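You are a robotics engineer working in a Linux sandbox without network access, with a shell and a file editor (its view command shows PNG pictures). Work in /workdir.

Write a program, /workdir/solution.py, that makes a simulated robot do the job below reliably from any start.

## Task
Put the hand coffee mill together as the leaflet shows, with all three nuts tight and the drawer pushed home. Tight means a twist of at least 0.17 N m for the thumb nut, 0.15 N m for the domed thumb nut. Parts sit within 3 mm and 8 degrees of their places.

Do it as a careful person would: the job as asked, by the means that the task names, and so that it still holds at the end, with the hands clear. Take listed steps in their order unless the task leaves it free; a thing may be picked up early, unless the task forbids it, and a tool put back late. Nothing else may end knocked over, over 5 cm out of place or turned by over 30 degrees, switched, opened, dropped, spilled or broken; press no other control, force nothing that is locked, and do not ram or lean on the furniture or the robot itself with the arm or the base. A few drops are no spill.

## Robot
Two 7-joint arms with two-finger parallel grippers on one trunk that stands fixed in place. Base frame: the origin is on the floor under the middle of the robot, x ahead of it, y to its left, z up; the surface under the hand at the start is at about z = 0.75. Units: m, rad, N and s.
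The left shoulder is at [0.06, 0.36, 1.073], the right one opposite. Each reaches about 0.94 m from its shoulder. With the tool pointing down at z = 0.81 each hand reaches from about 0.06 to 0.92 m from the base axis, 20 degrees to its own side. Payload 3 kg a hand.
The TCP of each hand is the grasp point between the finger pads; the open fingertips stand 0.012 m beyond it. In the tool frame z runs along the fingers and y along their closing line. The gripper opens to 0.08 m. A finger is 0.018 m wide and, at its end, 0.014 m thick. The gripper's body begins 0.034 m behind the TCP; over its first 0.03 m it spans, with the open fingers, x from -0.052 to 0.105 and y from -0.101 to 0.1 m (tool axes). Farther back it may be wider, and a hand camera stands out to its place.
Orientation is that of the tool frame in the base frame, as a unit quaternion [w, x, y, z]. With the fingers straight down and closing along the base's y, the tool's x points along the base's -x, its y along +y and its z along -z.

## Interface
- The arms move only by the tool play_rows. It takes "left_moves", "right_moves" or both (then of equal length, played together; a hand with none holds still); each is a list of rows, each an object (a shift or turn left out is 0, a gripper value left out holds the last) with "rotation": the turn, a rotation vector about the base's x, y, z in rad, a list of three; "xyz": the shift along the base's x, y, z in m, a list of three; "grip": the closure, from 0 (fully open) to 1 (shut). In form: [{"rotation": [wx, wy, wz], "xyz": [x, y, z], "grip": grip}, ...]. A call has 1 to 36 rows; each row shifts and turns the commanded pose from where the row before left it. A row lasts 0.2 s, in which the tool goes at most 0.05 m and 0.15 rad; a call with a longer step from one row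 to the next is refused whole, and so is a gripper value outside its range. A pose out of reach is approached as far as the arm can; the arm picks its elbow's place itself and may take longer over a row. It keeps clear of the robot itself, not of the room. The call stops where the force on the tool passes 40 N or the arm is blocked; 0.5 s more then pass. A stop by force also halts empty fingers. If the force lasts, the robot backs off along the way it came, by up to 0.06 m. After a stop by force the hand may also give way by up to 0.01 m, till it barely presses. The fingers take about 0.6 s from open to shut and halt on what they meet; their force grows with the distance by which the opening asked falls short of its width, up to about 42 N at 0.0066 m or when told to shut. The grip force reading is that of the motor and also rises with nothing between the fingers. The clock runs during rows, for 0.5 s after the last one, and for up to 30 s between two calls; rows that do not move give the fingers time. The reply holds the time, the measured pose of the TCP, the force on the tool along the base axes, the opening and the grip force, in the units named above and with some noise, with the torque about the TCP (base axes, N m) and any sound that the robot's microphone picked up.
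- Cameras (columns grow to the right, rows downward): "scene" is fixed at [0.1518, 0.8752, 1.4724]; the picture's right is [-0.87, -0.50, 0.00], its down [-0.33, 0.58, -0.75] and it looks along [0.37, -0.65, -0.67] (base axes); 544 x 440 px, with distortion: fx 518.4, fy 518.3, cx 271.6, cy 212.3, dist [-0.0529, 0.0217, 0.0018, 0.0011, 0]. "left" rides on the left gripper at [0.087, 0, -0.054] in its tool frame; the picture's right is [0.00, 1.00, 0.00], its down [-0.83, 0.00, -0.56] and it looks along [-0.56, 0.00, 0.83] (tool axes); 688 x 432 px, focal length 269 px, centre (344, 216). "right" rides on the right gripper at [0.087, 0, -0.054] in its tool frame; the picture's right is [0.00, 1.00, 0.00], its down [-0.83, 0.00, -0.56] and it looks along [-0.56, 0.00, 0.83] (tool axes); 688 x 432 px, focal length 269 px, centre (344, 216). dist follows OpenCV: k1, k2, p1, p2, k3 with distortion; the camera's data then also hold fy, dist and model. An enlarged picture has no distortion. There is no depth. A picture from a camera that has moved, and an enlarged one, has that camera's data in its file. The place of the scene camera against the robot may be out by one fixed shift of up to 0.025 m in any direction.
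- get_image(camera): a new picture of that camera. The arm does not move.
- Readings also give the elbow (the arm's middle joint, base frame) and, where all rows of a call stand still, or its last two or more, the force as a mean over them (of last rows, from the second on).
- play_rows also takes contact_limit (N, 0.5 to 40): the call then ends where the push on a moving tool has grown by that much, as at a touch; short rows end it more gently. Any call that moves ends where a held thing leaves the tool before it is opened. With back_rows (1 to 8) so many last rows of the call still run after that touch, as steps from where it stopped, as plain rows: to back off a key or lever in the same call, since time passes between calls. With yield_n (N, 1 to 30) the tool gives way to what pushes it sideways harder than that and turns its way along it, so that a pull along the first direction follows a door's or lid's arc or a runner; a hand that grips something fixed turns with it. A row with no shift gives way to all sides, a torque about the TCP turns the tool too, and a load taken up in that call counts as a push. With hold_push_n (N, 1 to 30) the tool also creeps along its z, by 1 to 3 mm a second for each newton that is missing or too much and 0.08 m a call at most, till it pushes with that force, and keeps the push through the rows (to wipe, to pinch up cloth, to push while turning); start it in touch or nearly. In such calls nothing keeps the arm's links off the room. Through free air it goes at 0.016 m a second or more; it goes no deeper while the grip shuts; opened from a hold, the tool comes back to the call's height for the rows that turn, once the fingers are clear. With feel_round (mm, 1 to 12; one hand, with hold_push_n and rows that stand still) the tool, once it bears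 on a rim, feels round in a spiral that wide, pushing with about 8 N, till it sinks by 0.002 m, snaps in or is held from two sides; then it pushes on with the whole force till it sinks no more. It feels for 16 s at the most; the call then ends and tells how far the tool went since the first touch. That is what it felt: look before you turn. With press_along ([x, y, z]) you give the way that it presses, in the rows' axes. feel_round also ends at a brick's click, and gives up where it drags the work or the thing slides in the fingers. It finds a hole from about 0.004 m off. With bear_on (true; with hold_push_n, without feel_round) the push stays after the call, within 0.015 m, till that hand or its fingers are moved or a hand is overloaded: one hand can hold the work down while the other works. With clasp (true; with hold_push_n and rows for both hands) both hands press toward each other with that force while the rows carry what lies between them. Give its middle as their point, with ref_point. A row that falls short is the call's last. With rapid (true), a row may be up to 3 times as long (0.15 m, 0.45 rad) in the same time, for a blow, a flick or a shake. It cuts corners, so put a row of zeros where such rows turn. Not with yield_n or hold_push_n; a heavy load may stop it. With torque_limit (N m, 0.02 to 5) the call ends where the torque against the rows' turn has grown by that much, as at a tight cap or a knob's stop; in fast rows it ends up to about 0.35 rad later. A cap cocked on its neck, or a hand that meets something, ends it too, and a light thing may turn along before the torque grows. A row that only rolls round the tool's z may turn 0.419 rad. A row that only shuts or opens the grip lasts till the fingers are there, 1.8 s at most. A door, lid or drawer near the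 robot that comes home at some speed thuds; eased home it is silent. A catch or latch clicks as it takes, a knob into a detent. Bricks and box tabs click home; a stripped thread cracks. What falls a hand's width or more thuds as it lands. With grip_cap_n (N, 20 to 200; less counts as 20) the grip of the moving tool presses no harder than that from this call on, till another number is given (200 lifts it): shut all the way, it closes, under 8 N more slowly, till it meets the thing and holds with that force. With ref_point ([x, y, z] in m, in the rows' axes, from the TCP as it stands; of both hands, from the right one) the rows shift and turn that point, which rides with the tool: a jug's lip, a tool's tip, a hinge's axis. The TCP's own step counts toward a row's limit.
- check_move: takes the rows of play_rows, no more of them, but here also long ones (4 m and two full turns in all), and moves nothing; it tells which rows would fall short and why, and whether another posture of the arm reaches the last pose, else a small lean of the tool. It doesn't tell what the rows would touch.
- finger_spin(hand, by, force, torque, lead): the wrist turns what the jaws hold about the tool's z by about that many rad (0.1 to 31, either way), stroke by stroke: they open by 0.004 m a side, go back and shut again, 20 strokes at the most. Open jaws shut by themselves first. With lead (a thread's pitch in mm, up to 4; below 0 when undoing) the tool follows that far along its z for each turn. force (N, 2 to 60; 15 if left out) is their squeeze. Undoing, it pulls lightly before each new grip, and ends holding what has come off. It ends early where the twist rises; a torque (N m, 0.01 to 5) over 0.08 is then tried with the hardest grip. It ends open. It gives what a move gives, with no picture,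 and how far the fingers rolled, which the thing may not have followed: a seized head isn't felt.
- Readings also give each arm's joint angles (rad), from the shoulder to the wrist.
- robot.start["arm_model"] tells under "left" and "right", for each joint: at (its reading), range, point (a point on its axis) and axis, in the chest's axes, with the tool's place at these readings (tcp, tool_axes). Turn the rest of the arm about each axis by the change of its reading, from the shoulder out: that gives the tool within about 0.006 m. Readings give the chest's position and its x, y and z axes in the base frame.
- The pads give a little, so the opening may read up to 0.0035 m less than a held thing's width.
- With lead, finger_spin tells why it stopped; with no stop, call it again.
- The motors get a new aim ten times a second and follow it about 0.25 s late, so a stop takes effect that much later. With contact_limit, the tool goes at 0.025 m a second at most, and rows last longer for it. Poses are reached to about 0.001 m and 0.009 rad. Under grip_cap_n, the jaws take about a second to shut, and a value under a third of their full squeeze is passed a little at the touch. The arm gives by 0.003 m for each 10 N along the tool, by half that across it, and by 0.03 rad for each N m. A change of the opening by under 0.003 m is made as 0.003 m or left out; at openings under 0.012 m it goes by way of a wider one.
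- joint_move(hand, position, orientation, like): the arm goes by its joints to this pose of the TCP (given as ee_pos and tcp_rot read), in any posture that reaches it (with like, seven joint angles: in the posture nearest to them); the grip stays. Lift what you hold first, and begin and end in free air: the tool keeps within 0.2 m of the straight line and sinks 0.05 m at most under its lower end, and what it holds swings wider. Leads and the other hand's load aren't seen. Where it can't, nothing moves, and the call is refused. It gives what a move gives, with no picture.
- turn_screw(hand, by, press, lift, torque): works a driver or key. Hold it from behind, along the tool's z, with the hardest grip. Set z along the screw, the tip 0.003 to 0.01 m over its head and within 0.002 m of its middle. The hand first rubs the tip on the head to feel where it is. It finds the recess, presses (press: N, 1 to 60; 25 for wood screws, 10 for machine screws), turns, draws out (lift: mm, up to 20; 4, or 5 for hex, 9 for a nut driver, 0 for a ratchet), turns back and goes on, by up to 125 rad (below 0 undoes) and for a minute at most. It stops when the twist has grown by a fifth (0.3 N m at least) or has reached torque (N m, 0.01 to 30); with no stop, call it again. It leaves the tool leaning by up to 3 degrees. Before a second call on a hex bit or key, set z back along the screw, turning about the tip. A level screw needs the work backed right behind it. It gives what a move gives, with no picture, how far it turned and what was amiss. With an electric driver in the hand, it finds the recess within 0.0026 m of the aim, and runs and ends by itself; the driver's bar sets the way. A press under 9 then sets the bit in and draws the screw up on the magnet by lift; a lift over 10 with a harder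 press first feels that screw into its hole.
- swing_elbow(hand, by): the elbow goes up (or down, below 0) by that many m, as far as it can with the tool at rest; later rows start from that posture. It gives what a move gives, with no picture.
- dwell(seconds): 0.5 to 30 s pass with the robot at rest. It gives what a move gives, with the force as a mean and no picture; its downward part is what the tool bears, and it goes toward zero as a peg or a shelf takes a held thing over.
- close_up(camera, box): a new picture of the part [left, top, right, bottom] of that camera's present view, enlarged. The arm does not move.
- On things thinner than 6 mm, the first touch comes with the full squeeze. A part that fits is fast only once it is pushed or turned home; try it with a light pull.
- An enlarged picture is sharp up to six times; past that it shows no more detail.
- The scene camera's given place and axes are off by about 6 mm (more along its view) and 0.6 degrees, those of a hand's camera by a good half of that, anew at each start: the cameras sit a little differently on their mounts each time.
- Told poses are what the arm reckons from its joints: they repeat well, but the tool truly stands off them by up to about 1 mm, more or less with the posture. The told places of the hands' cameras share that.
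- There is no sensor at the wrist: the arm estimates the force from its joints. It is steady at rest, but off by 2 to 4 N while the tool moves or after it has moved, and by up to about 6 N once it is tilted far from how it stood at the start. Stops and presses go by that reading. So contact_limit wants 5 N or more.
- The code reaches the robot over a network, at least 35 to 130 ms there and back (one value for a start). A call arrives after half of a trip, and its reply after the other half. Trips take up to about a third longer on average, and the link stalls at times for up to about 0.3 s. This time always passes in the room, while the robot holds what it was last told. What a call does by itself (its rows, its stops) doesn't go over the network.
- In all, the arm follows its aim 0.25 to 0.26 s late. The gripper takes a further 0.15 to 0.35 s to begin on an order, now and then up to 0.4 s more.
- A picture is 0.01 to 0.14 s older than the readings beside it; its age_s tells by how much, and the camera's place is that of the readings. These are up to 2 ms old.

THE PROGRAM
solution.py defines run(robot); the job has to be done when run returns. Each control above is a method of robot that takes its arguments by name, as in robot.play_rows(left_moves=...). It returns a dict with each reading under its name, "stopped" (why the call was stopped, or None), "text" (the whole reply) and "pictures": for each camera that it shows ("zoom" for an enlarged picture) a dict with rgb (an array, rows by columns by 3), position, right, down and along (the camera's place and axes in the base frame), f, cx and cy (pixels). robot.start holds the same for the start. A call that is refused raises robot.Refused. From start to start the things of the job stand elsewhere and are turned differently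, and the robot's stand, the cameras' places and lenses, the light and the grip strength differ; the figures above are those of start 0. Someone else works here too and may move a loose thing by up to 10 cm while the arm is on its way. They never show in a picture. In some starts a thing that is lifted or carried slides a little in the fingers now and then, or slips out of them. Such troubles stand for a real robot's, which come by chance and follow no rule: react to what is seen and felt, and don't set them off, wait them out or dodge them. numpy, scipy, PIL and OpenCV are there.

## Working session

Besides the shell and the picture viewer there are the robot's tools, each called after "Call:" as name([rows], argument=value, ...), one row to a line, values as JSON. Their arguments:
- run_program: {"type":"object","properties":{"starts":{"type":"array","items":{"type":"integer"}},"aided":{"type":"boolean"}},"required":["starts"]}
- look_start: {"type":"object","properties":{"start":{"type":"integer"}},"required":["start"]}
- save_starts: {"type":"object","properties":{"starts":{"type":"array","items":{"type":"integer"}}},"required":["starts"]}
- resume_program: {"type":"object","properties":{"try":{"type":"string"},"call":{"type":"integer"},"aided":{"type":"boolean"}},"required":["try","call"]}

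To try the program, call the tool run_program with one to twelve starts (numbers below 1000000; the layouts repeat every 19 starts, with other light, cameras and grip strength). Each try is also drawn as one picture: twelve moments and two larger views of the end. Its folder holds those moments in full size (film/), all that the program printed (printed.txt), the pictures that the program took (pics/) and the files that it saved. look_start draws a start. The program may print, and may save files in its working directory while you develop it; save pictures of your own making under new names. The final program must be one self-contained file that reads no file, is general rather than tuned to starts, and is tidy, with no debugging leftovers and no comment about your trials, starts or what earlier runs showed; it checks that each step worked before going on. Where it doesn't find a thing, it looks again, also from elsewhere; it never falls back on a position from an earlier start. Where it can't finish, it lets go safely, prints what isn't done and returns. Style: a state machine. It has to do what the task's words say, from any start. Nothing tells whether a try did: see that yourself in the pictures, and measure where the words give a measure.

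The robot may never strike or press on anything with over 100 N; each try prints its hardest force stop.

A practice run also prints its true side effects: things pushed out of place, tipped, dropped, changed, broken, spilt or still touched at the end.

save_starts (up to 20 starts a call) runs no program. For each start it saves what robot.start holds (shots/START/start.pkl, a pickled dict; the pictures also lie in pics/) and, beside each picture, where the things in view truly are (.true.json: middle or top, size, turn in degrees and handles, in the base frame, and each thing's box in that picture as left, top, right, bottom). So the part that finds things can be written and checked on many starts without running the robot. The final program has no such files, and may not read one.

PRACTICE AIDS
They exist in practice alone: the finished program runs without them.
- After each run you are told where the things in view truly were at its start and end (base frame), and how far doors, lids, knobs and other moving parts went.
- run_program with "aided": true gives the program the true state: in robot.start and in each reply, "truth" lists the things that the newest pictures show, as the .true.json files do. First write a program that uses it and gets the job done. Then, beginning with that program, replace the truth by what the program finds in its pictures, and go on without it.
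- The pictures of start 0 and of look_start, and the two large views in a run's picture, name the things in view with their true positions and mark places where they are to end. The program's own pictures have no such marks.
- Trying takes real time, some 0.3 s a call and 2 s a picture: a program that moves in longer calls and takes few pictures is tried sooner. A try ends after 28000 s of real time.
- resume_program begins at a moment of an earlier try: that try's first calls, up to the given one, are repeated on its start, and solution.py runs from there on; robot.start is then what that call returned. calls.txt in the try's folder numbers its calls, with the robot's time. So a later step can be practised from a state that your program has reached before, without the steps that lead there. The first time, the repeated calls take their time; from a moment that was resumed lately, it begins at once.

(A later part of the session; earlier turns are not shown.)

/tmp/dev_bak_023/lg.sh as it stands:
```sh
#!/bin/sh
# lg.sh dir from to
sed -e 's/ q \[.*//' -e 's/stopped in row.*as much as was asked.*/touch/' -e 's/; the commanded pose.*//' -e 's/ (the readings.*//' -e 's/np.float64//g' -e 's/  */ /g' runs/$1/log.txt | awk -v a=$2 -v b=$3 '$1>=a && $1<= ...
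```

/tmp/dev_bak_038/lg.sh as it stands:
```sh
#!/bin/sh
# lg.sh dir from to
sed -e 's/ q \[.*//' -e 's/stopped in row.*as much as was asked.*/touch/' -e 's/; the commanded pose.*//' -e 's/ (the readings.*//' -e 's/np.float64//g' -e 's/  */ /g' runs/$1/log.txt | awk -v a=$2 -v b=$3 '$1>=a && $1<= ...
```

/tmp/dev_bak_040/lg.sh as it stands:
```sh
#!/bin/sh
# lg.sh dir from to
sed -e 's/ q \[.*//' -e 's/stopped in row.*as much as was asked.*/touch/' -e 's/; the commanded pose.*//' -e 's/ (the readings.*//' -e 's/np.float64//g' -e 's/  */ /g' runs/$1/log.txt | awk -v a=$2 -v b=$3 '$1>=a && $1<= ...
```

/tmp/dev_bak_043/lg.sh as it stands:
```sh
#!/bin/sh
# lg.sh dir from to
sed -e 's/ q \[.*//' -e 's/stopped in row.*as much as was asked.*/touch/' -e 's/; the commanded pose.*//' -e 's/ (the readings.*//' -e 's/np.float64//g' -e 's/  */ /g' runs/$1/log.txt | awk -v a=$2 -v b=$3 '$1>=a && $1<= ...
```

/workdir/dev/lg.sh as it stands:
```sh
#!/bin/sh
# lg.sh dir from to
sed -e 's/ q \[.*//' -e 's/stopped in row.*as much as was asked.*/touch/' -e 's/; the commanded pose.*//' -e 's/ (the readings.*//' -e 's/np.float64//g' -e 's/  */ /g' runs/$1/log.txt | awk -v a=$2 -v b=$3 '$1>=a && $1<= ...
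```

```bash
cd /workdir && sh dev/lg.sh 043_start112 0 1000 190 | grep -v "sight_case" | awk '/TIGHTEN first/{p=1} p' | head -70; sh dev/lg.sh 043_start106 0 1000 190 | grep -v "sight_case" | awk '/TIGHTEN domed/{p=1} p' | head -40
```

```text
 407.7 c232 TIGHTEN first thumb nut
 413.8 c235 fit d042 match first met 0.82 d [-0.2 0. 1.3] [ 0.1 -0.3 -0. ] rel [58.0 58.0 98.5] y57.0 t0.3
 416.4 c237 feel short -0.3 F [-3.0, -1.1, -0.4] side [ 0.7 0.1 -0.3]
 429.6 c243 fit d044 match first met 0.82 d [ 0.3 0.6 -1.7] [-0.1 -0. -0. ] rel [57.7 58.7 96.8] y57.2 t0.2
 443.5 c249 fit d046 match first met 0.80 d [ 0.2 0.6 -0.5] [-0.2 -0. 0. ] rel [57.7 58.6 96.3] y57.1 t0.2
 457.4 c255 fit d048 match first met 0.78 d [ 0.3 0.7 -0.6] [-0.3 0.1 -0. ] rel [57.7 58.8 95.8] y56.5 t0.4
 471.6 c261 fit d050 match first met 0.80 d [ 0.3 0.8 -1.3] [-0.4 0.1 0. ] rel [57.6 58.8 94.5] y56.3 t0.4
 485.6 c267 fit d052 match first met 0.83 d [ 0. 0.6 -0. ] [-0.2 -0.1 0. ] rel [57.6 58.5 94.5] y56.0 t0.2
 500.1 c273 fit d054 match first met 0.81 d [ 0.2 0.4 -0.8] [-0.1 -0. -0. ] rel [57.9 58.5 93.7] y55.7 t0.2
 513.5 c279 fit d056 match first met 0.82 d [ 0.1 0.5 -0.3] [-0.1 -0. 0. ] rel [57.7 58.5 93.4] y55.5 t0.2
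 527.5 c285 fit d058 match first met 0.83 d [ 0.3 0.3 -0.5] [-0.1 0. -0. ] rel [58.0 58.6 92.9] y55.1 t0.1
 540.2 c291 fit d060 match first met 0.81 d [ 0.3 0.4 -0.8] [-0.2 0.1 -0. ] rel [57.9 58.5 92.1] y55.0 t0.2
 553.8 c297 fit d062 match first met 0.79 d [ 0.1 0.7 -0.8] [-0.2 0.2 -0. ] rel [57.6 58.6 91.2] y54.9 t0.3
 567.2 c303 fit d064 match first met 0.83 d [0.3 0.2 0.3] [-0. 0.1 -0. ] rel [58.2 58.5 91.5] y54.4 t0.2
 576.6 c307 call finger_spin 6.6s None 0.698
 592.3 c314 fit d066 match first met 0.82 d [-0. 0.8 -0.2] [-0.3 -0. -0. ] rel [57.4 58.6 91.3] y54.1 t0.3
 601.6 c318 call finger_spin 6.7s None 0.698
 616.7 c325 fit d068 match first met 0.81 d [ 0.2 0.6 -0.3] [-0.2 0.1 -0. ] rel [57.7 58.6 91.0] y53.7 t0.3
 626.0 c329 call finger_spin 6.7s None 0.698
 641.2 c336 fit d070 match first met 0.81 d [0.2 0.6 0.4] [-0.2 0.1 -0. ] rel [57.7 58.6 91.4] y53.8 t0.2
 650.5 c340 call finger_spin 6.7s None 0.698
 666.2 c347 fit d072 match first met 0.84 d [0.3 0.1 0. ] [ 0. 0. -0.] rel [58.2 58.4 91.5] y53.6 t0.1
 674.9 c351 call finger_spin 6.1s None 0.698
 676.7 c352 SETBACK the first thumb nut does not go home
 676.7 c352 RECOVER first thumb nut
 677.9 c353 PLAN first thumb nut
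 677.9 c353 TIGHTEN first thumb nut
 679.2 c356 fit d074 match first met 0.80 d [-0.1 0.5 0.1] [-0.2 -0.1 0. ] rel [57.7 58.3 91.6] y53.4 t0.3
 681.6 c358 feel short -0.5 F [-1.0, 0.5, 0.8] side [ 0.1 -0.4 -0.5]
 695.5 c364 fit d076 match first met 0.80 d [ 0.2 0.6 -0.4] [-0.2 -0. 0. ] rel [57.8 58.6 91.2] y53.3 t0.2
 711.0 c368 call finger_spin 12.9s the twist at the wrist rose to the torque asked for 0.017
 712.9 c370 PLAN first thumb nut
 712.9 c370 move left second thumb nut at [469.4 309.5 749.9] y0.0 t0.0 h0.0>-0.9 lean 0.00>-0.00 fit cpu 0.4
 712.9 c370 GRASP second thumb nut
 718.1 c372 fit d077 match second met 0.82 d [ 0.4 -0.5 0.6] [0. 0. 0.] rel [-45.7 -174.7 0.0] y53.3 t0.0
 720.6 c374 feel short -0.6 F [-2.3, -0.5, 1.0] side [-0. -0.2 -0.6]
 724.1 c378 grip 23.8 20.1
 725.1 c380 fit d078 match second met 0.82 d [-1.1 0.9 0.6] [0. 0.5 0. ] rel [-47.1 -175.1 21.1] y53.3 t0.5
 725.1 c380 CARRY second thumb nut
 728.0 c381 SEAT second thumb nut
 728.0 c382 fit d079 match second met 0.86 d [-0.8 -0.1 -0.4] [-0. 0.1 -0. ] rel [-58.3 -59.8 108.7] y0.1 t0.2
 732.1 c387 feel short 0.1 F [-1.5, 0.0, 0.0] side [-0.3 -0.6 0.1]
 733.3 c388 grip 33.8 0.0
 735.1 c390 CHECK second thumb nut
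 735.1 c392 fit d082 match second met 0.84 d [0.3 0.5 0.2] [ 0.1 0.1 -0. ] rel [-58.3 -57.6 97.3] y0.2 t0.1
 735.1 c392 PLAN second thumb nut
 735.1 c392 TIGHTEN second thumb nut
 738.9 c395 fit d084 match second met 0.82 d [ 0.1 -0.2 0.3] [0. 0.1 0. ] rel [-57.9 -58.1 97.7] y52.7 t0.1
 741.3 c397 feel short -0.2 F [-1.4, 0.9, 1.7] side [-1. -0. -0.2]
 754.8 c403 fit d086 match second met 0.83 d [-0.3 -0.2 -0.7] [-0. 0.1 0. ] rel [-58.2 -58.5 97.0] y53.3 t0.2
 768.6 c409 fit d088 match second met 0.81 d [-0.5 -0.1 -0.9] [-0.1 -0.1 -0. ] rel [-58.3 -58.6 96.1] y53.9 t0.1
 782.0 c415 fit d090 match second met 0.80 d [-0.1 -0.5 -0.5] [0.1 0.1 0. ] rel [-57.7 -58.5 95.6] y54.0 t0.2
 795.0 c421 fit d092 match second met 0.84 d [-0.5 0.2 -1.3] [-0.2 0.1 -0. ] rel [-58.5 -58.4 94.2] y54.2 t0.3
 808.8 c427 fit d094 match second met 0.81 d [-0.3 -0.2 -0.8] [-0. 0.1 0. ] rel [-58.1 -58.4 93.5] y54.3 t0.2
 822.5 c433 fit d096 match second met 0.82 d [-0.4 -0.1 -0.9] [0. 0.1 0. ] rel [-58.3 -58.5 92.6] y54.6 t0.2
 836.3 c439 fit d098 match second met 0.82 d [-0.1 -0.4 -0.6] [0. 0.1 0. ] rel [-57.9 -58.4 92.1] y54.9 t0.2
 849.9 c445 fit d100 match second met 0.81 d [-0.3 -0.1 -0.2] [ 0. -0. -0.] rel [-58.2 -58.4 91.9] y55.3 t0.1
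 862.7 c451 fit d102 match second met 0.81 d [-0.3 -0.1 -0.2] [-0. -0. -0.] rel [-58.1 -58.4 91.7] y55.3 t0.1
 872.0 c455 call finger_spin 6.7s None 0.698
 886.5 c462 fit d104 match second met 0.81 d [-0.3 0. 0.2] [-0. 0. -0.] rel [-58.3 -58.4 91.9] y55.3 t0.1
 903.3 c466 call finger_spin 14.2s the twist at the wrist rose to the torque asked for 0.367
 917.2 c473 fit d106 match second met 0.80 d [-0.4 0. -0. ] [-0.1 -0. -0. ] rel [-58.3 -58.4 91.8] y55.5 t0.1
 934.0 c477 call finger_spin 14.2s the twist at the wrist rose to the torque asked for 0.314
 948.2 c484 fit d108 match second met 0.81 d [-0.4 -0.1 0.2] [-0.1 -0. -0. ] rel [-58.3 -58.5 92.1] y55.9 t0.1
 958.2 c488 call finger_spin 7.3s None 0.698
 959.9 c489 SETBACK the second thumb nut does not go home
 959.9 c489 RECOVER second thumb nut
 961.1 c490 PLAN second thumb nut
 961.1 c490 TIGHTEN second thumb nut
 962.4 c493 fit d110 match second met 0.83 d [-0.1 -0.1 -0.2] [ 0. -0. -0.] rel [-58.1 -58.2 91.9] y56.2 t0.0
 636.2 c379 TIGHTEN domed nut
 653.3 c385 fit d104 match domed met 0.69 d [1.6 0.2 1.1] [ 0.2 0.5 -0. ] rel [1.1 1.1 167.1] y36.5 t0.6
 655.9 c387 feel short 0.0 F [1.0, 0.1, 0.4] side [ 0.7 -0.1 0. ]
 669.4 c393 fit d106 match domed met 0.61 d [ 1.2 -0.1 0.2] [ 0.6 0.6 -0. ] rel [1.0 0.7 167.3] y36.9 t0.8
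 682.8 c399 fit d108 match domed met 0.61 d [ 0.9 -0. 0.1] [-0.1 0.1 0. ] rel [0.7 0.5 167.4] y36.6 t0.2
 696.4 c405 fit d110 match domed met 0.51 d [ 0.8 0.2 -0.2] [-0.1 0.4 0. ] rel [0.5 0.6 167.2] y36.5 t0.4
 696.4 c405 fit d111 match domed met 0.77 d [ 1.8 -1.4 -2.1] [0.8 1.2 0. ] rel [2.3 -0.0 165.3] y36.5 t1.4
 710.8 c411 fit d113 match domed met 0.59 d [ 1.1 -0.2 0.7] [ 0.3 0.4 -0. ] rel [1.0 0.5 166.0] y36.8 t0.4
 723.6 c417 fit d115 match domed met 0.66 d [ 0.9 -0.4 -1.2] [0.5 0.4 0. ] rel [1.0 0.2 164.8] y36.9 t0.7
 737.5 c423 fit d117 match domed met 0.53 d [0.9 0.1 0.4] [-0.1 0.4 0. ] rel [0.7 0.6 165.2] y36.8 t0.4
 737.5 c423 fit d118 match domed met 0.77 d [ 1.8 -1.1 -1.2] [0.9 0.9 0. ] rel [2.1 0.2 163.6] y36.8 t1.3
 751.8 c429 fit d120 match domed met 0.66 d [ 0.9 -0.4 0.3] [ 0.5 0.4 -0. ] rel [1.0 0.2 163.9] y36.7 t0.6
 765.9 c435 fit d122 match domed met 0.65 d [ 0.8 -0.4 -0.6] [ 0.5 0.3 -0. ] rel [0.9 0.2 163.3] y36.6 t0.6
 779.8 c441 fit d124 match domed met 0.62 d [ 0.7 -0.3 -0.1] [0.1 0.2 0. ] rel [0.8 0.2 163.2] y36.7 t0.2
 792.8 c447 fit d126 match domed met 0.64 d [ 0.9 -0.1 -0.3] [-0.1 0.2 0. ] rel [0.8 0.4 162.9] y36.6 t0.2
 806.5 c453 fit d128 match domed met 0.67 d [ 0.6 -0.1 -0.7] [-0. 0.2 0. ] rel [0.6 0.3 162.2] y36.9 t0.1
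 820.5 c459 fit d130 match domed met 0.66 d [ 0.9 -0. 0.1] [-0.2 0.2 0. ] rel [0.7 0.5 162.3] y36.8 t0.2
 834.1 c465 fit d132 match domed met 0.62 d [ 0.9 -0.1 0. ] [-0.1 0.2 0. ] rel [0.8 0.5 162.3] y36.6 t0.2
 847.8 c471 fit d134 match domed met 0.64 d [1. 0.1 0.2] [-0.3 0.2 0. ] rel [0.7 0.6 162.5] y36.7 t0.4
 847.8 c471 SETBACK the domed nut does not go home
 847.8 c471 RECOVER domed nut
 851.2 c473 PLAN domed nut
 851.2 c473 TIGHTEN domed nut
 861.7 c479 fit d136 match domed met 0.58 d [ 1. -0.4 -0.1] [ 0.5 0.4 -0. ] rel [1.0 0.2 162.4] y36.8 t0.6
 861.7 c479 fit d137 match domed met 0.73 d [ 1.4 -1.3 -1.5] [1.2 0.9 0. ] rel [1.9 -0.2 161.0] y36.8 t1.4
 864.5 c481 feel short -0.3 F [0.0, 0.3, -0.5] side [ 0.7 -0.1 -0.3]
 877.5 c487 fit d139 match domed met 0.62 d [ 1. -0.4 0.4] [ 0.4 0.4 -0. ] rel [1.0 0.3 161.4] y36.9 t0.5
 893.5 c491 call finger_spin 13.2s the twist at the wrist rose to the torque asked for 0.14
 896.3 c494 fit d140 sight_crank crank met 0.59 d [ 0.2 -0.1 0.5] [ 0.6 0.1 -0. ] rel [0.2 0.0 150.5] y-39.4 t0.6
 896.3 c496 fit d142 match domed met 0.60 d [ 1. -0.1 0.8] [-0.1 0.2 0. ] rel [0.8 0.5 162.2] y36.8 t0.2
 903.4 c501 fit d143 sight_crank crank met 0.62 d [ 0.4 -0.5 0.8] [ 0.7 -0.3 -0. ] rel [0.9 -0.2 151.3] y-90.9 t1.3
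 903.4 c503 fit d145 match domed met 0.70 d [ 0.7 -0.3 -1.1] [ 0.4 0.3 -0. ] rel [0.7 0.2 161.1] y36.8 t0.4
 910.7 c508 fit d146 sight_crank crank met 0.63 d [ 0.4 -0.2 -1.1] [-0.1 -0. 1.1] rel [1.3 -0.1 150.2] y-138.4 t1.1
 910.7 c510 fit d148 match domed met 0.72 d [ 0.5 -0.2 -0.3] [ 0.3 0.4 -0. ] rel [0.5 0.1 160.8] y36.9 t0.5
 918.1 c515 fit d149 sight_crank crank met 0.74 d [ 0.3 0.2 -0.3] [-0.3 0.3 0.5] rel [1.4 0.2 149.9] y169.1 t0.9
 918.1 c517 fit d151 match domed met 0.74 d [ 0.9 -0.1 -0. ] [0.1 0.3 0. ] rel [0.8 0.5 160.8] y36.9 t0.4
 925.6 c522 fit d152 sight_crank crank met 0.80 d [ 0.9 -0.1 -0.1] [-0.7 0.2 0.2] rel [2.2 0.7 149.8] y117.9 t0.4
 925.6 c524 fit d154 match domed met 0.73 d [ 1.2 0.2 -0.1] [-0.1 0.5 -0. ] rel [0.9 0.9 160.6] y36.9 t0.5
 933.2 c529 fit d155 sight_crank crank met 0.76 d [ 0.1 -0. -0.1] [-0.1 0.5 -0.5] rel [2.3 0.8 149.7] y68.3 t0.9
 933.2 c531 fit d157 match domed met 0.68 d [1.7 0.3 0.1] [ 0.1 0.5 -0. ] rel [1.2 1.2 160.7] y36.6 t0.6
```

```bash
cd /workdir; ls dev; cat dev/h_job.py
```

```text
a_geom.py
b_fit.py
build.sh
c_parts.py
d_arm.py
dim2.py
dim3.py
dimfit.py
e_find.py
f_plan.py
g_crew.py
h_job.py
lay.py
lg.sh
lib0.py
mock.py
mont.py
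mosaic.py
mount0.npy
off.py
rect.py
res.sh
st.py
sv.py
t1.py
t10.py
t11.py
t12.py
t13.py
t14.py
t15.py
t16.py
t17.py
t18.py
t19.py
t2.py
t20.py
t21.py
t22.py
t23.py
t24.py
t25.py
t26.py
t27.py
t28.py
t29.py
t3.py
t30.py
t31.py
t32.py
t33.py
t34.py
t35.py
t36.py
t37.py
t38.py
t39.py
t4.py
t40.py
t41.py
t42.py
t43.py
t44.py
t45.py
t5.py
t6.py
t7.py
t8.py
t9.py
tv.py
x1.py
x2.py
x3.py
x4.py
x5.py
z_debug.py
z_drop.py
z_res.py
z_x1.py


# --------------------------------------------------------------------------- the job

PLINTH = 67 * MM            # how far before its entry the drawer's far end lies on the case's plinth
STEP_UP = 8 * MM            # how much too high it is brought there
# How near to home the drawer has to be seen, and else how far past home the next push aims, mm. A push that aims
# past home ends at the drawer's stop, so each leaves less to be asked of the picture.
PUSHES = ((1, 1), (1, 3), (2.5, 6), (3, None))
HOME = 1.5 * MM             # how near to its seat a nut has to be seen
SETBACKS_A_STEP, MOVES_A_STEP = 10, 16
TIME_ALLOWED = 4000         # s


class State(Enum):
    SURVEY = auto()         # find the parts and the obstacles
    PLAN = auto()           # choose what to do next
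    FIND = auto()           # look for a part whose place is not known
    MEASURE = auto()        # see how the spindle's square is turned
    GRASP = auto()
    CARRY = auto()
    SEAT = auto()           # put the held part into its place on the mill
    CHECK = auto()          # see that it sits there
    SET_DOWN = auto()       # put the held part on the table
    SHOVE = auto()          # push a part that no hand can take into another place or pose
    TIGHTEN = auto()
    PUSH = auto()           # push the drawer home
    RECOVER = auto()        # get free after a setback
    LEAVE = auto()          # take the hands clear and tell what is not done
    END = auto()


class Job:
    """The state machine. Each state is a method that returns the next one, or raises a setback."""

    def __init__(self, robot):
        self.crew = Crew(robot)
        self.bench = self.crew.bench
        self.step = self.bench.case         # the first part of the leaflet that is not done
        self.move = None
        self.ways_out = {}                  # for a hand in a tight place, the pose that frees it
        self.setbacks, self.moves = Counter(), Counter()
        self.surveyed = self.measured = False

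    def run(self):
        state = State.SURVEY
        while state is not State.END:
            try:
                state = getattr(self, state.name.lower())()
            except Exception as trouble:
                state = self.take_note(trouble)

    def take_note(self, trouble):
        """Books a setback; after every few, the whole table is looked over afresh."""
        print(f"{self.step.name}: {trouble}")
        self.setbacks[self.step] += 1
        if self.setbacks[self.step] % 4 == 0:
            self.surveyed = False
        if isinstance(trouble, Dropped):
            self.lose_hold()
        return State.RECOVER if self.setbacks[self.step] < SETBACKS_A_STEP + 4 else State.LEAVE

    def lose_hold(self):
        hold, self.crew.hold = self.crew.hold, None
        if hold:
            frame = hold.arm.tool @ inverse(hold.grip)
            hold.part.frame, hold.part.known = shifted(frame, Z * (TABLE - lowest(hold.part.shape, frame))), False

    def come_out(self):
        while self.ways_out:
            arm, tool = self.ways_out.popitem()
            arm.go(tool)

    # ---- choosing and finding

    def survey(self):
        self.crew.survey()
        self.surveyed = True
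        return State.PLAN

    def missing(self):
        """A part that has to be found before going on."""
        return next((part for part in self.bench.parts
                     if not part.known and (part is self.step or part.frame is not None)), None)

    def plan(self):
        bench = self.bench
        if all(part.done for part in bench.parts):
            return State.LEAVE
        part = self.step = next(part for part in bench.parts if not part.done)
        bench.caution, clock = 1, max(arm.reading["t"] for arm in bench.arms)
        if self.setbacks[part] >= SETBACKS_A_STEP or self.moves[part] >= MOVES_A_STEP or clock > TIME_ALLOWED:
            return State.LEAVE
        if not self.surveyed:
            return State.SURVEY
        if self.missing():
            return State.FIND
        if part.mounted:
            return State.PUSH if part is bench.drawer else State.TIGHTEN
        if part is bench.crank and not self.measured:
            return State.MEASURE
        self.moves[part] += 1
        if part is bench.case:
            self.move = None if self.moves[part] > 8 or bench.roomy(part.frame, 1 / self.moves[part]) else bench.relocation()
            part.done = self.move is None
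            return State.PLAN if part.done else State.GRASP
        self.move = bench.safest(lambda: bench.moves(part))
        return State.GRASP if self.move else State.SHOVE

    def find(self):
        crew, part = self.crew, self.missing()
        if part is self.bench.case:
            views = [view for view, in crew.tour(STEPS[:1])]
            crew.spot_case(views)
            crew.measure_case(views)
            return State.PLAN
        if part.frame is None or not (part is self.step and crew.search_entry(part)
                                      or crew.examine(part, part.frame) or crew.search_near(part)):
            if not crew.search_table(part, self.setbacks[self.step]):
                part.frame = None
                raise Setback(f"the {part.name} is nowhere to be seen")
        if part is self.step:
            self.bench.admit(part)
        return State.PLAN

    def measure(self):
        crew, bench, arm = self.crew, self.bench, self.bench.left
        bench.kept_side = next((side for _, side, _, _ in bench.brakes(bench.built(bench.crank))), math.nan)
        crew.call_in(arm)
        square = carry(bench.spindle.frame, Z * SQUARE * MM)
        for tool in islice(bench.viewpoints(arm, square, 0.01, heading_of(arm.tool), (0,)), 0, None, 3):
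            with suppress(NoWay):
                crew.travel(arm, tool)
                crew.sight_case(arm)
                self.measured = crew.sight_square(arm)
            if self.measured:
                return State.PLAN
        raise Setback("the spindle's square is not to be seen")

    # ---- taking and placing

    def grasp(self):
        crew, hold = self.crew, self.move.hold
        arm, part, before = hold.arm, hold.part, hold.part.frame
        crew.call_in(arm)
        if self.move.fitting and part is self.bench.drawer:
            crew.face_case(arm, heading_of(self.move.goal @ hold.grip))     # the held drawer hides the case
        part.spoilt += (part.frame @ hold.grip,)
        crew.travel(arm, shifted(part.frame @ hold.grip, Z * HOVER), min(hold.width + TO_TAKE, SPAN))
        lying = lowest(part.shape, part.frame) < TABLE + 3 * MM and tilt_of(part.frame) < 0.1
        part.known = crew.sight(arm, part, LYING if lying else ANYHOW)
        if not part.known or apart(part.frame, before) > 5 * MM or np.linalg.norm(turn_between(part.frame, before)) > 0.2:
            part.spoilt = part.spoilt[:-1]
            return State.PLAN
        tool = part.frame @ hold.grip
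        self.ways_out[arm] = shifted(tool, Z * HOVER)
        arm.go(shifted(tool, Z * 18 * MM))
        if arm.feel(tool) > 2 * MM:
            raise Setback(f"the fingers met something on the way down to the {part.name}")
        arm.settle(tool)
        arm.grip(0)
        if not hold.width - 4 * MM < arm.opening < hold.width + 2 * MM:
            arm.grip(min(hold.width + TO_TAKE, SPAN))
            part.known = False
            raise Setback(f"the fingers did not close on the {part.name} as they should")
        crew.hold, part.spoilt = hold._replace(grip=inverse(part.frame) @ arm.tool), ()
        self.ways_out.clear()
        arm.shift(Z * (8 * MM if part is self.bench.case else RISE))
        lifted = arm.tool @ inverse(crew.hold.grip)
        self.check_hold()
        sagged = np.linalg.norm(turn_between(part.frame, lifted) * (1, 1, 0)) > 0.1
        if lying and self.move.fitting and (sagged or apart(crew.hold.grip, hold.grip) > 4 * MM):
            raise Setback(f"the {part.name} has begun to slide in the fingers")
        return State.CARRY

    def check_hold(self):
        if not self.crew.gauge():
            raise Setback(f"the {self.crew.hold.part.name} does not sit in the fingers as it should")

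    def bring(self, tool):
        """Takes the load to a tool pose, round the mill rather than over it."""
        hold = self.crew.hold
        for beside in islice(self.bench.detours(hold, tool), 1):
            with suppress(NoWay):
                self.crew.travel(hold.arm, beside)
        self.crew.travel(hold.arm, tool)

    def carry(self):
        hold, goal = self.crew.hold, self.move.goal
        if not self.move.fitting:
            self.bring(shifted(goal @ hold.grip, Z * 14 * MM))
            return State.SET_DOWN
        if apart(hold.grip, self.move.hold.grip) > 2 * MM or not np.allclose(hold.grip, self.move.hold.grip, atol=0.08):
            goal = self.bench.landing(hold, self.bench.cloud(hold.part), {})[1]
        if goal is None:
            raise Setback(f"the {hold.part.name} has turned in the fingers")
        gate = shifted(goal @ hold.grip, self.bench.way(hold.part) * hold.part.gates[0] * MM)
        self.bring(shifted(gate, Z * STEP_UP) if hold.part is self.bench.drawer else gate)
        return State.SEAT

    def aim(self, gate):
        """The tool pose that puts the held part at its entry, from fresh measures of both."""
        crew, bench = self.crew, self.bench
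        arm, part = crew.hold.arm, crew.hold.part
        self.check_hold()
        crew.sight_case(arm)
        over_spindle = part.entry[2, 3] + gate * part.way[2] > 0.13
        if over_spindle:
            crew.sight_square(arm)
        entry = bench.nearest_entry(part)
        if np.linalg.norm(turn_between(part.frame, entry)) > 0.85:
            raise Setback(f"the {part.name} has turned in the fingers")
        if over_spindle:
            entry[:2, 3] = bench.spindle.frame[:2, 3]
        return entry @ crew.hold.grip

    def advance(self, gate, end):
        """Takes the held part from one distance before its entry to a lesser one, or else back; tells which."""
        arm, part = self.crew.hold.arm, self.crew.hold.part
        tool, way = self.aim(gate), self.bench.way(part)
        if apart(arm.tool, shifted(tool, way * gate)) > 3 * MM:
            arm.go(shifted(tool, way * gate))
            tool = self.aim(gate)
        arm.settle(shifted(tool, way * gate))
        goal, allowed = shifted(tool, way * end), 2 * MM if end > 0 else part.slack - end
        if arm.feel(goal) < allowed or arm.wriggle(goal, -way) < allowed:
            return True
        arm.go(shifted(tool, way * gate))
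        return False

    def slide_in(self):
        """Sets the drawer's far end on the plinth, which gives it its height, and slides it in as far as the hand
        has room; tells whether it went."""
        self.check_hold()
        arm, drawer, grip, width = self.crew.hold
        entry, way, cloud = self.bench.nearest_entry(drawer), self.bench.way(drawer), self.bench.cloud(drawer)
        tool = pivoted(entry, entry[:3, 3], entry[:3, 0] * -0.015) @ grip
        for back, up in ((drawer.gates[0] * MM, STEP_UP), (PLINTH, STEP_UP), (PLINTH, 0)):
            arm.settle(shifted(tool, way * back + Z * up))
        spare = min(room(shifted(tool, Z * rise), width + TO_LET_GO, cloud, 1) for rise in (0, CLEAR))
        goal = shifted(tool, -way * np.clip(spare - 5 * MM, 0, 10 * MM))
        short = arm.feel(goal)
        if short > 3 * MM:
            short = arm.wriggle(goal, -way)
            arm.shift(way * max(-short, 0))
        return short < drawer.slack

    def seat(self):
        crew, bench = self.crew, self.bench
        arm, part = crew.hold.arm, crew.hold.part
        way, stops = bench.way(part), np.array([*part.gates, -1]) * MM
        self.ways_out[arm], self.measured = arm.tool, False
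        if not (self.slide_in() if part is bench.drawer else
                all(any(self.advance(*stage) for _ in range(3)) for stage in zip(stops, stops[1:]))):
            raise Setback(f"the {part.name} will not go in")
        part.frame, part.mounted = bench.on_way(part, arm.tool @ inverse(crew.hold.grip)), True
        width, crew.hold = crew.hold.width, None
        self.ways_out.clear()
        arm.grip(width + TO_LET_GO)
        arm.shift(Z * CLEAR)
        arm.shift(way * max(part.gates[0] * MM - CLEAR, 10 * MM))
        return State.CHECK

    def check(self):
        hold, part = self.move.hold, self.step
        self.crew.sight_case(hold.arm)
        part.known = self.crew.sight(hold.arm, part, SEATED, swung(part.frame, hold.grip, SAGS))
        if not self.bench.admit(part):
            raise Setback(f"the {part.name} does not sit in its place")
        return State.PLAN

    def set_down(self):
        crew, seen = self.crew, self.crew.gauge()
        arm, part, grip, width = crew.hold
        if seen and np.linalg.norm(turn_between(part.frame, self.move.goal)) < 0.25:
            arm.settle(shifted(self.move.goal @ grip, Z * 10 * MM))
        foot = min(lowest(part.shape, arm.tool @ inverse(grip)) + 1 * MM, underside(arm.tool))
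        arm.feel(shifted(arm.tool, Z * (TABLE - foot)))
        self.lose_hold()
        arm.grip(min(width + TO_LET_GO, SPAN))
        arm.shift(Z * HOVER)
        if tilt_of(part.frame) < 0.3:
            part.frame = upright(part.frame)
            part.known = crew.sight(arm, part, LYING)
        return State.PLAN

    def shove(self):
        crew, bench, part = self.crew, self.bench, self.step
        shove = bench.safest(lambda: bench.shoves(part))
        part.known, part.spoilt = False, ()
        if shove:
            arm, pushed, start, end = shove
            crew.call_in(arm)
            crew.travel(arm, shifted(start, Z * HOVER), 0)
            self.ways_out[arm] = arm.tool
            if arm.feel(start) < 2 * MM:
                arm.feel(end, FIRM if pushed is bench.case else TOUCH)
                bench.note(pushed, shifted(pushed.frame, (arm.tool - start)[:3, 3] * (1, 1, 0)))
                pushed.known = False
        raise Setback("no hand could take it as it lay")

    # ---- screwing and pushing

    def over_nut(self, nut, heading):
        """The tool pose that grips a nut on its thread, and how far the nut has yet to go down."""
        crew, bench = self.crew, self.bench
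        crew.sight_case(bench.left)
        home = bench.home(nut)[:3, 3]
        nut.frame = pose((*home[:2], nut.frame[2, 3]))
        if not crew.sight(bench.left, nut, ON_AXIS):
            nut.mounted = nut.known = False
            raise Setback(f"the {nut.name} is not on its thread")
        return bench.screw_tool(nut, nut.frame[:3, 3], heading), nut.frame[2, 3] - home[2]

    def run_down(self, nut, heading, sweep):
        """Screws a nut on till it has come home and the fingers slip on it, then tries whether it is tight."""
        arm = self.bench.left
        tool, gap = self.over_nut(nut, heading)
        arm.go(shifted(tool, Z * 14 * MM))
        if arm.feel(tool) > 2 * MM:
            raise Setback(f"the fingers met something on the way down to the {nut.name}")
        stroke, gaps = arm.stroke_rows(sweep, nut.pinches[0].width * MM, SCREW_OPENING), [gap]
        while len(gaps) < 7 or gaps[-7] - gaps[-1] > 1 * MM:
            arm.settle(tool)
            arm.play(stroke * (36 // len(stroke)))
            tool, gap = self.over_nut(nut, heading)
            gaps.append(gap)
            if max(gaps[-3:]) < HOME:
                arm.settle(tool)
                tight = arm.withstands(nut.twist * (1.05 if self.setbacks[nut] else 1.2))
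                arm.go(tool)
                if tight:
                    return
        raise Setback(f"the {nut.name} does not go home")

    def stop_crank(self):
        """Puts the right hand in the way of the crank's knob; returns that side and the window left for the nut."""
        crew, bench = self.crew, self.bench
        crew.park(bench.left)
        for bench.caution, least in product(CAUTIONS, (FAIR_SWEEP, LEAST_SWEEP)):
            for stop, side, heading, sweep in bench.brakes(bench.cloud(bench.dome, bench.crank), least):
                if abs(wrap(side - yaw_of(bench.crank.frame))) > KNOB_ROOM:
                    with suppress(NoWay):
                        crew.travel(bench.right, stop @ pose(-Z * STAND_OFF), 0)
                        self.ways_out[bench.right] = bench.right.tool
                        bench.right.go(stop)
                        return side, heading, sweep
        raise Setback("there is no room to stop the crank")

    def turn_crank(self, heading, sweep):
        """Turns the crank, by its tight nut, to the side where the leaflet shows it."""
        bench, arm = self.bench, self.bench.left
        for _ in range(12):
            self.crew.sight_crank(arm)
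            ahead = wrap(yaw_of(bench.crank.frame) - yaw_of(bench.case.frame) - 3.06) + 3.06
            if ahead < 0.06:
                return
            angle = min(ahead, sweep)
            arm.settle(self.over_nut(bench.dome, heading)[0])
            arm.play(arm.stroke_rows(angle, bench.dome.pinches[0].width * MM, SCREW_OPENING))
            bench.crank.frame = bench.crank.frame @ pose(yaw=-angle)

    def tighten(self):
        crew, bench, nut = self.crew, self.bench, self.step
        left, right = bench.arms
        if nut is bench.dome:
            side, heading, sweep = self.stop_crank()
        else:
            heading, sweep = bench.safest(lambda: [bench.window(nut, bench.cloud(nut), LEAST_SWEEP)]) or (None, None)
            if sweep is None:
                raise Setback("there is no room to turn it")
            crew.call_in(left)
        crew.travel(left, shifted(bench.screw_tool(nut, nut.frame[:3, 3], heading), Z * HOVER), SCREW_OPENING)
        self.ways_out[left] = left.tool
        self.run_down(nut, heading, sweep)
        nut.done = True
        if nut is bench.dome:
            bench.crank.frame = pose(bench.crank.frame[:3, 3], yaw=side + 0.3)
            right.go(self.ways_out.pop(right))
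            self.turn_crank(heading, sweep)
        self.come_out()
        return State.PLAN

    def push(self):
        crew, bench, drawer = self.crew, self.bench, self.bench.drawer
        arm, tool = bench.safest(lambda: [bench.pusher(bench.cloud(drawer))]) or (None, None)
        if arm is None:
            raise Setback("there is no room to push it")
        grip, way, back = inverse(bench.case.frame) @ tool, bench.way(drawer), drawer.rest_of_way * MM
        crew.call_in(arm)
        for allowed, beyond in PUSHES:
            crew.travel(arm, shifted(bench.case.frame @ grip, way * (back + RUN_UP) + Z * OUTLOOK), 0)
            crew.sight_case(arm)
            places = [shifted(bench.home(drawer), way * out) for out in np.arange(0, 0.09, 0.012)]
            seen = crew.sight(arm, drawer, (0.003, 0.003, 0.002, 0.02, 0.02, 0.02), far=places)
            off = carry(drawer.frame, DRAWER_KNOB) - carry(bench.home(drawer), DRAWER_KNOB)
            if seen and off @ way < allowed * MM:
                drawer.done = True
                return State.PLAN
            if beyond:
                arm.go(shifted(bench.case.frame @ grip, off + way * (max(back - off @ way, 0) + RUN_UP)))
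                self.ways_out[arm] = arm.tool
                short = arm.feel(shifted(bench.case.frame @ grip, -way * beyond * MM), 12)
                drawer.frame = shifted(bench.home(drawer), way * max(short - beyond * MM, 0))
                self.come_out()
        drawer.known = drawer.mounted = seen
        raise Setback("the drawer does not go home")

    # ---- getting free

    def recover(self):
        crew, bench = self.crew, self.bench
        if crew.hold and crew.hold.arm.opening < 0.4 * crew.hold.width:
            self.lose_hold()
        self.come_out()
        hold = crew.hold
        if hold is None:
            return State.PLAN
        cloud = np.vstack([bench.cloud(hold.part), bench.case.cloud[:0 if hold.part is bench.case else None]])
        here = hold.part.middle(hold.arm.tool @ inverse(hold.grip))
        spots = [here[:2], *bench.free_spots(here, cloud)]
        for goal, _ in bench.set_downs(hold, spots, cloud, heading_of(hold.arm.tool)):
            self.move = Move(hold, goal, False)
            return State.CARRY
        self.move = Move(hold, hold.arm.tool @ inverse(hold.grip), False)
        return State.SET_DOWN

    def leave(self):
        hold, self.crew.hold = self.crew.hold, None
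        for arm in self.bench.arms:
            with suppress(Exception):
                if hold and hold.arm is arm:
                    arm.feel(at_height(arm.tool, TABLE + 15 * MM))
                    arm.grip(min(arm.opening + TO_TAKE, SPAN))
                self.crew.park(arm)
        undone = [part.name for part in self.bench.parts if not part.done]
        print(f"Not done: {', '.join(undone)}." if undone else "The mill is put together.")
        return State.END


def run(robot):
    Job(robot).run()
```

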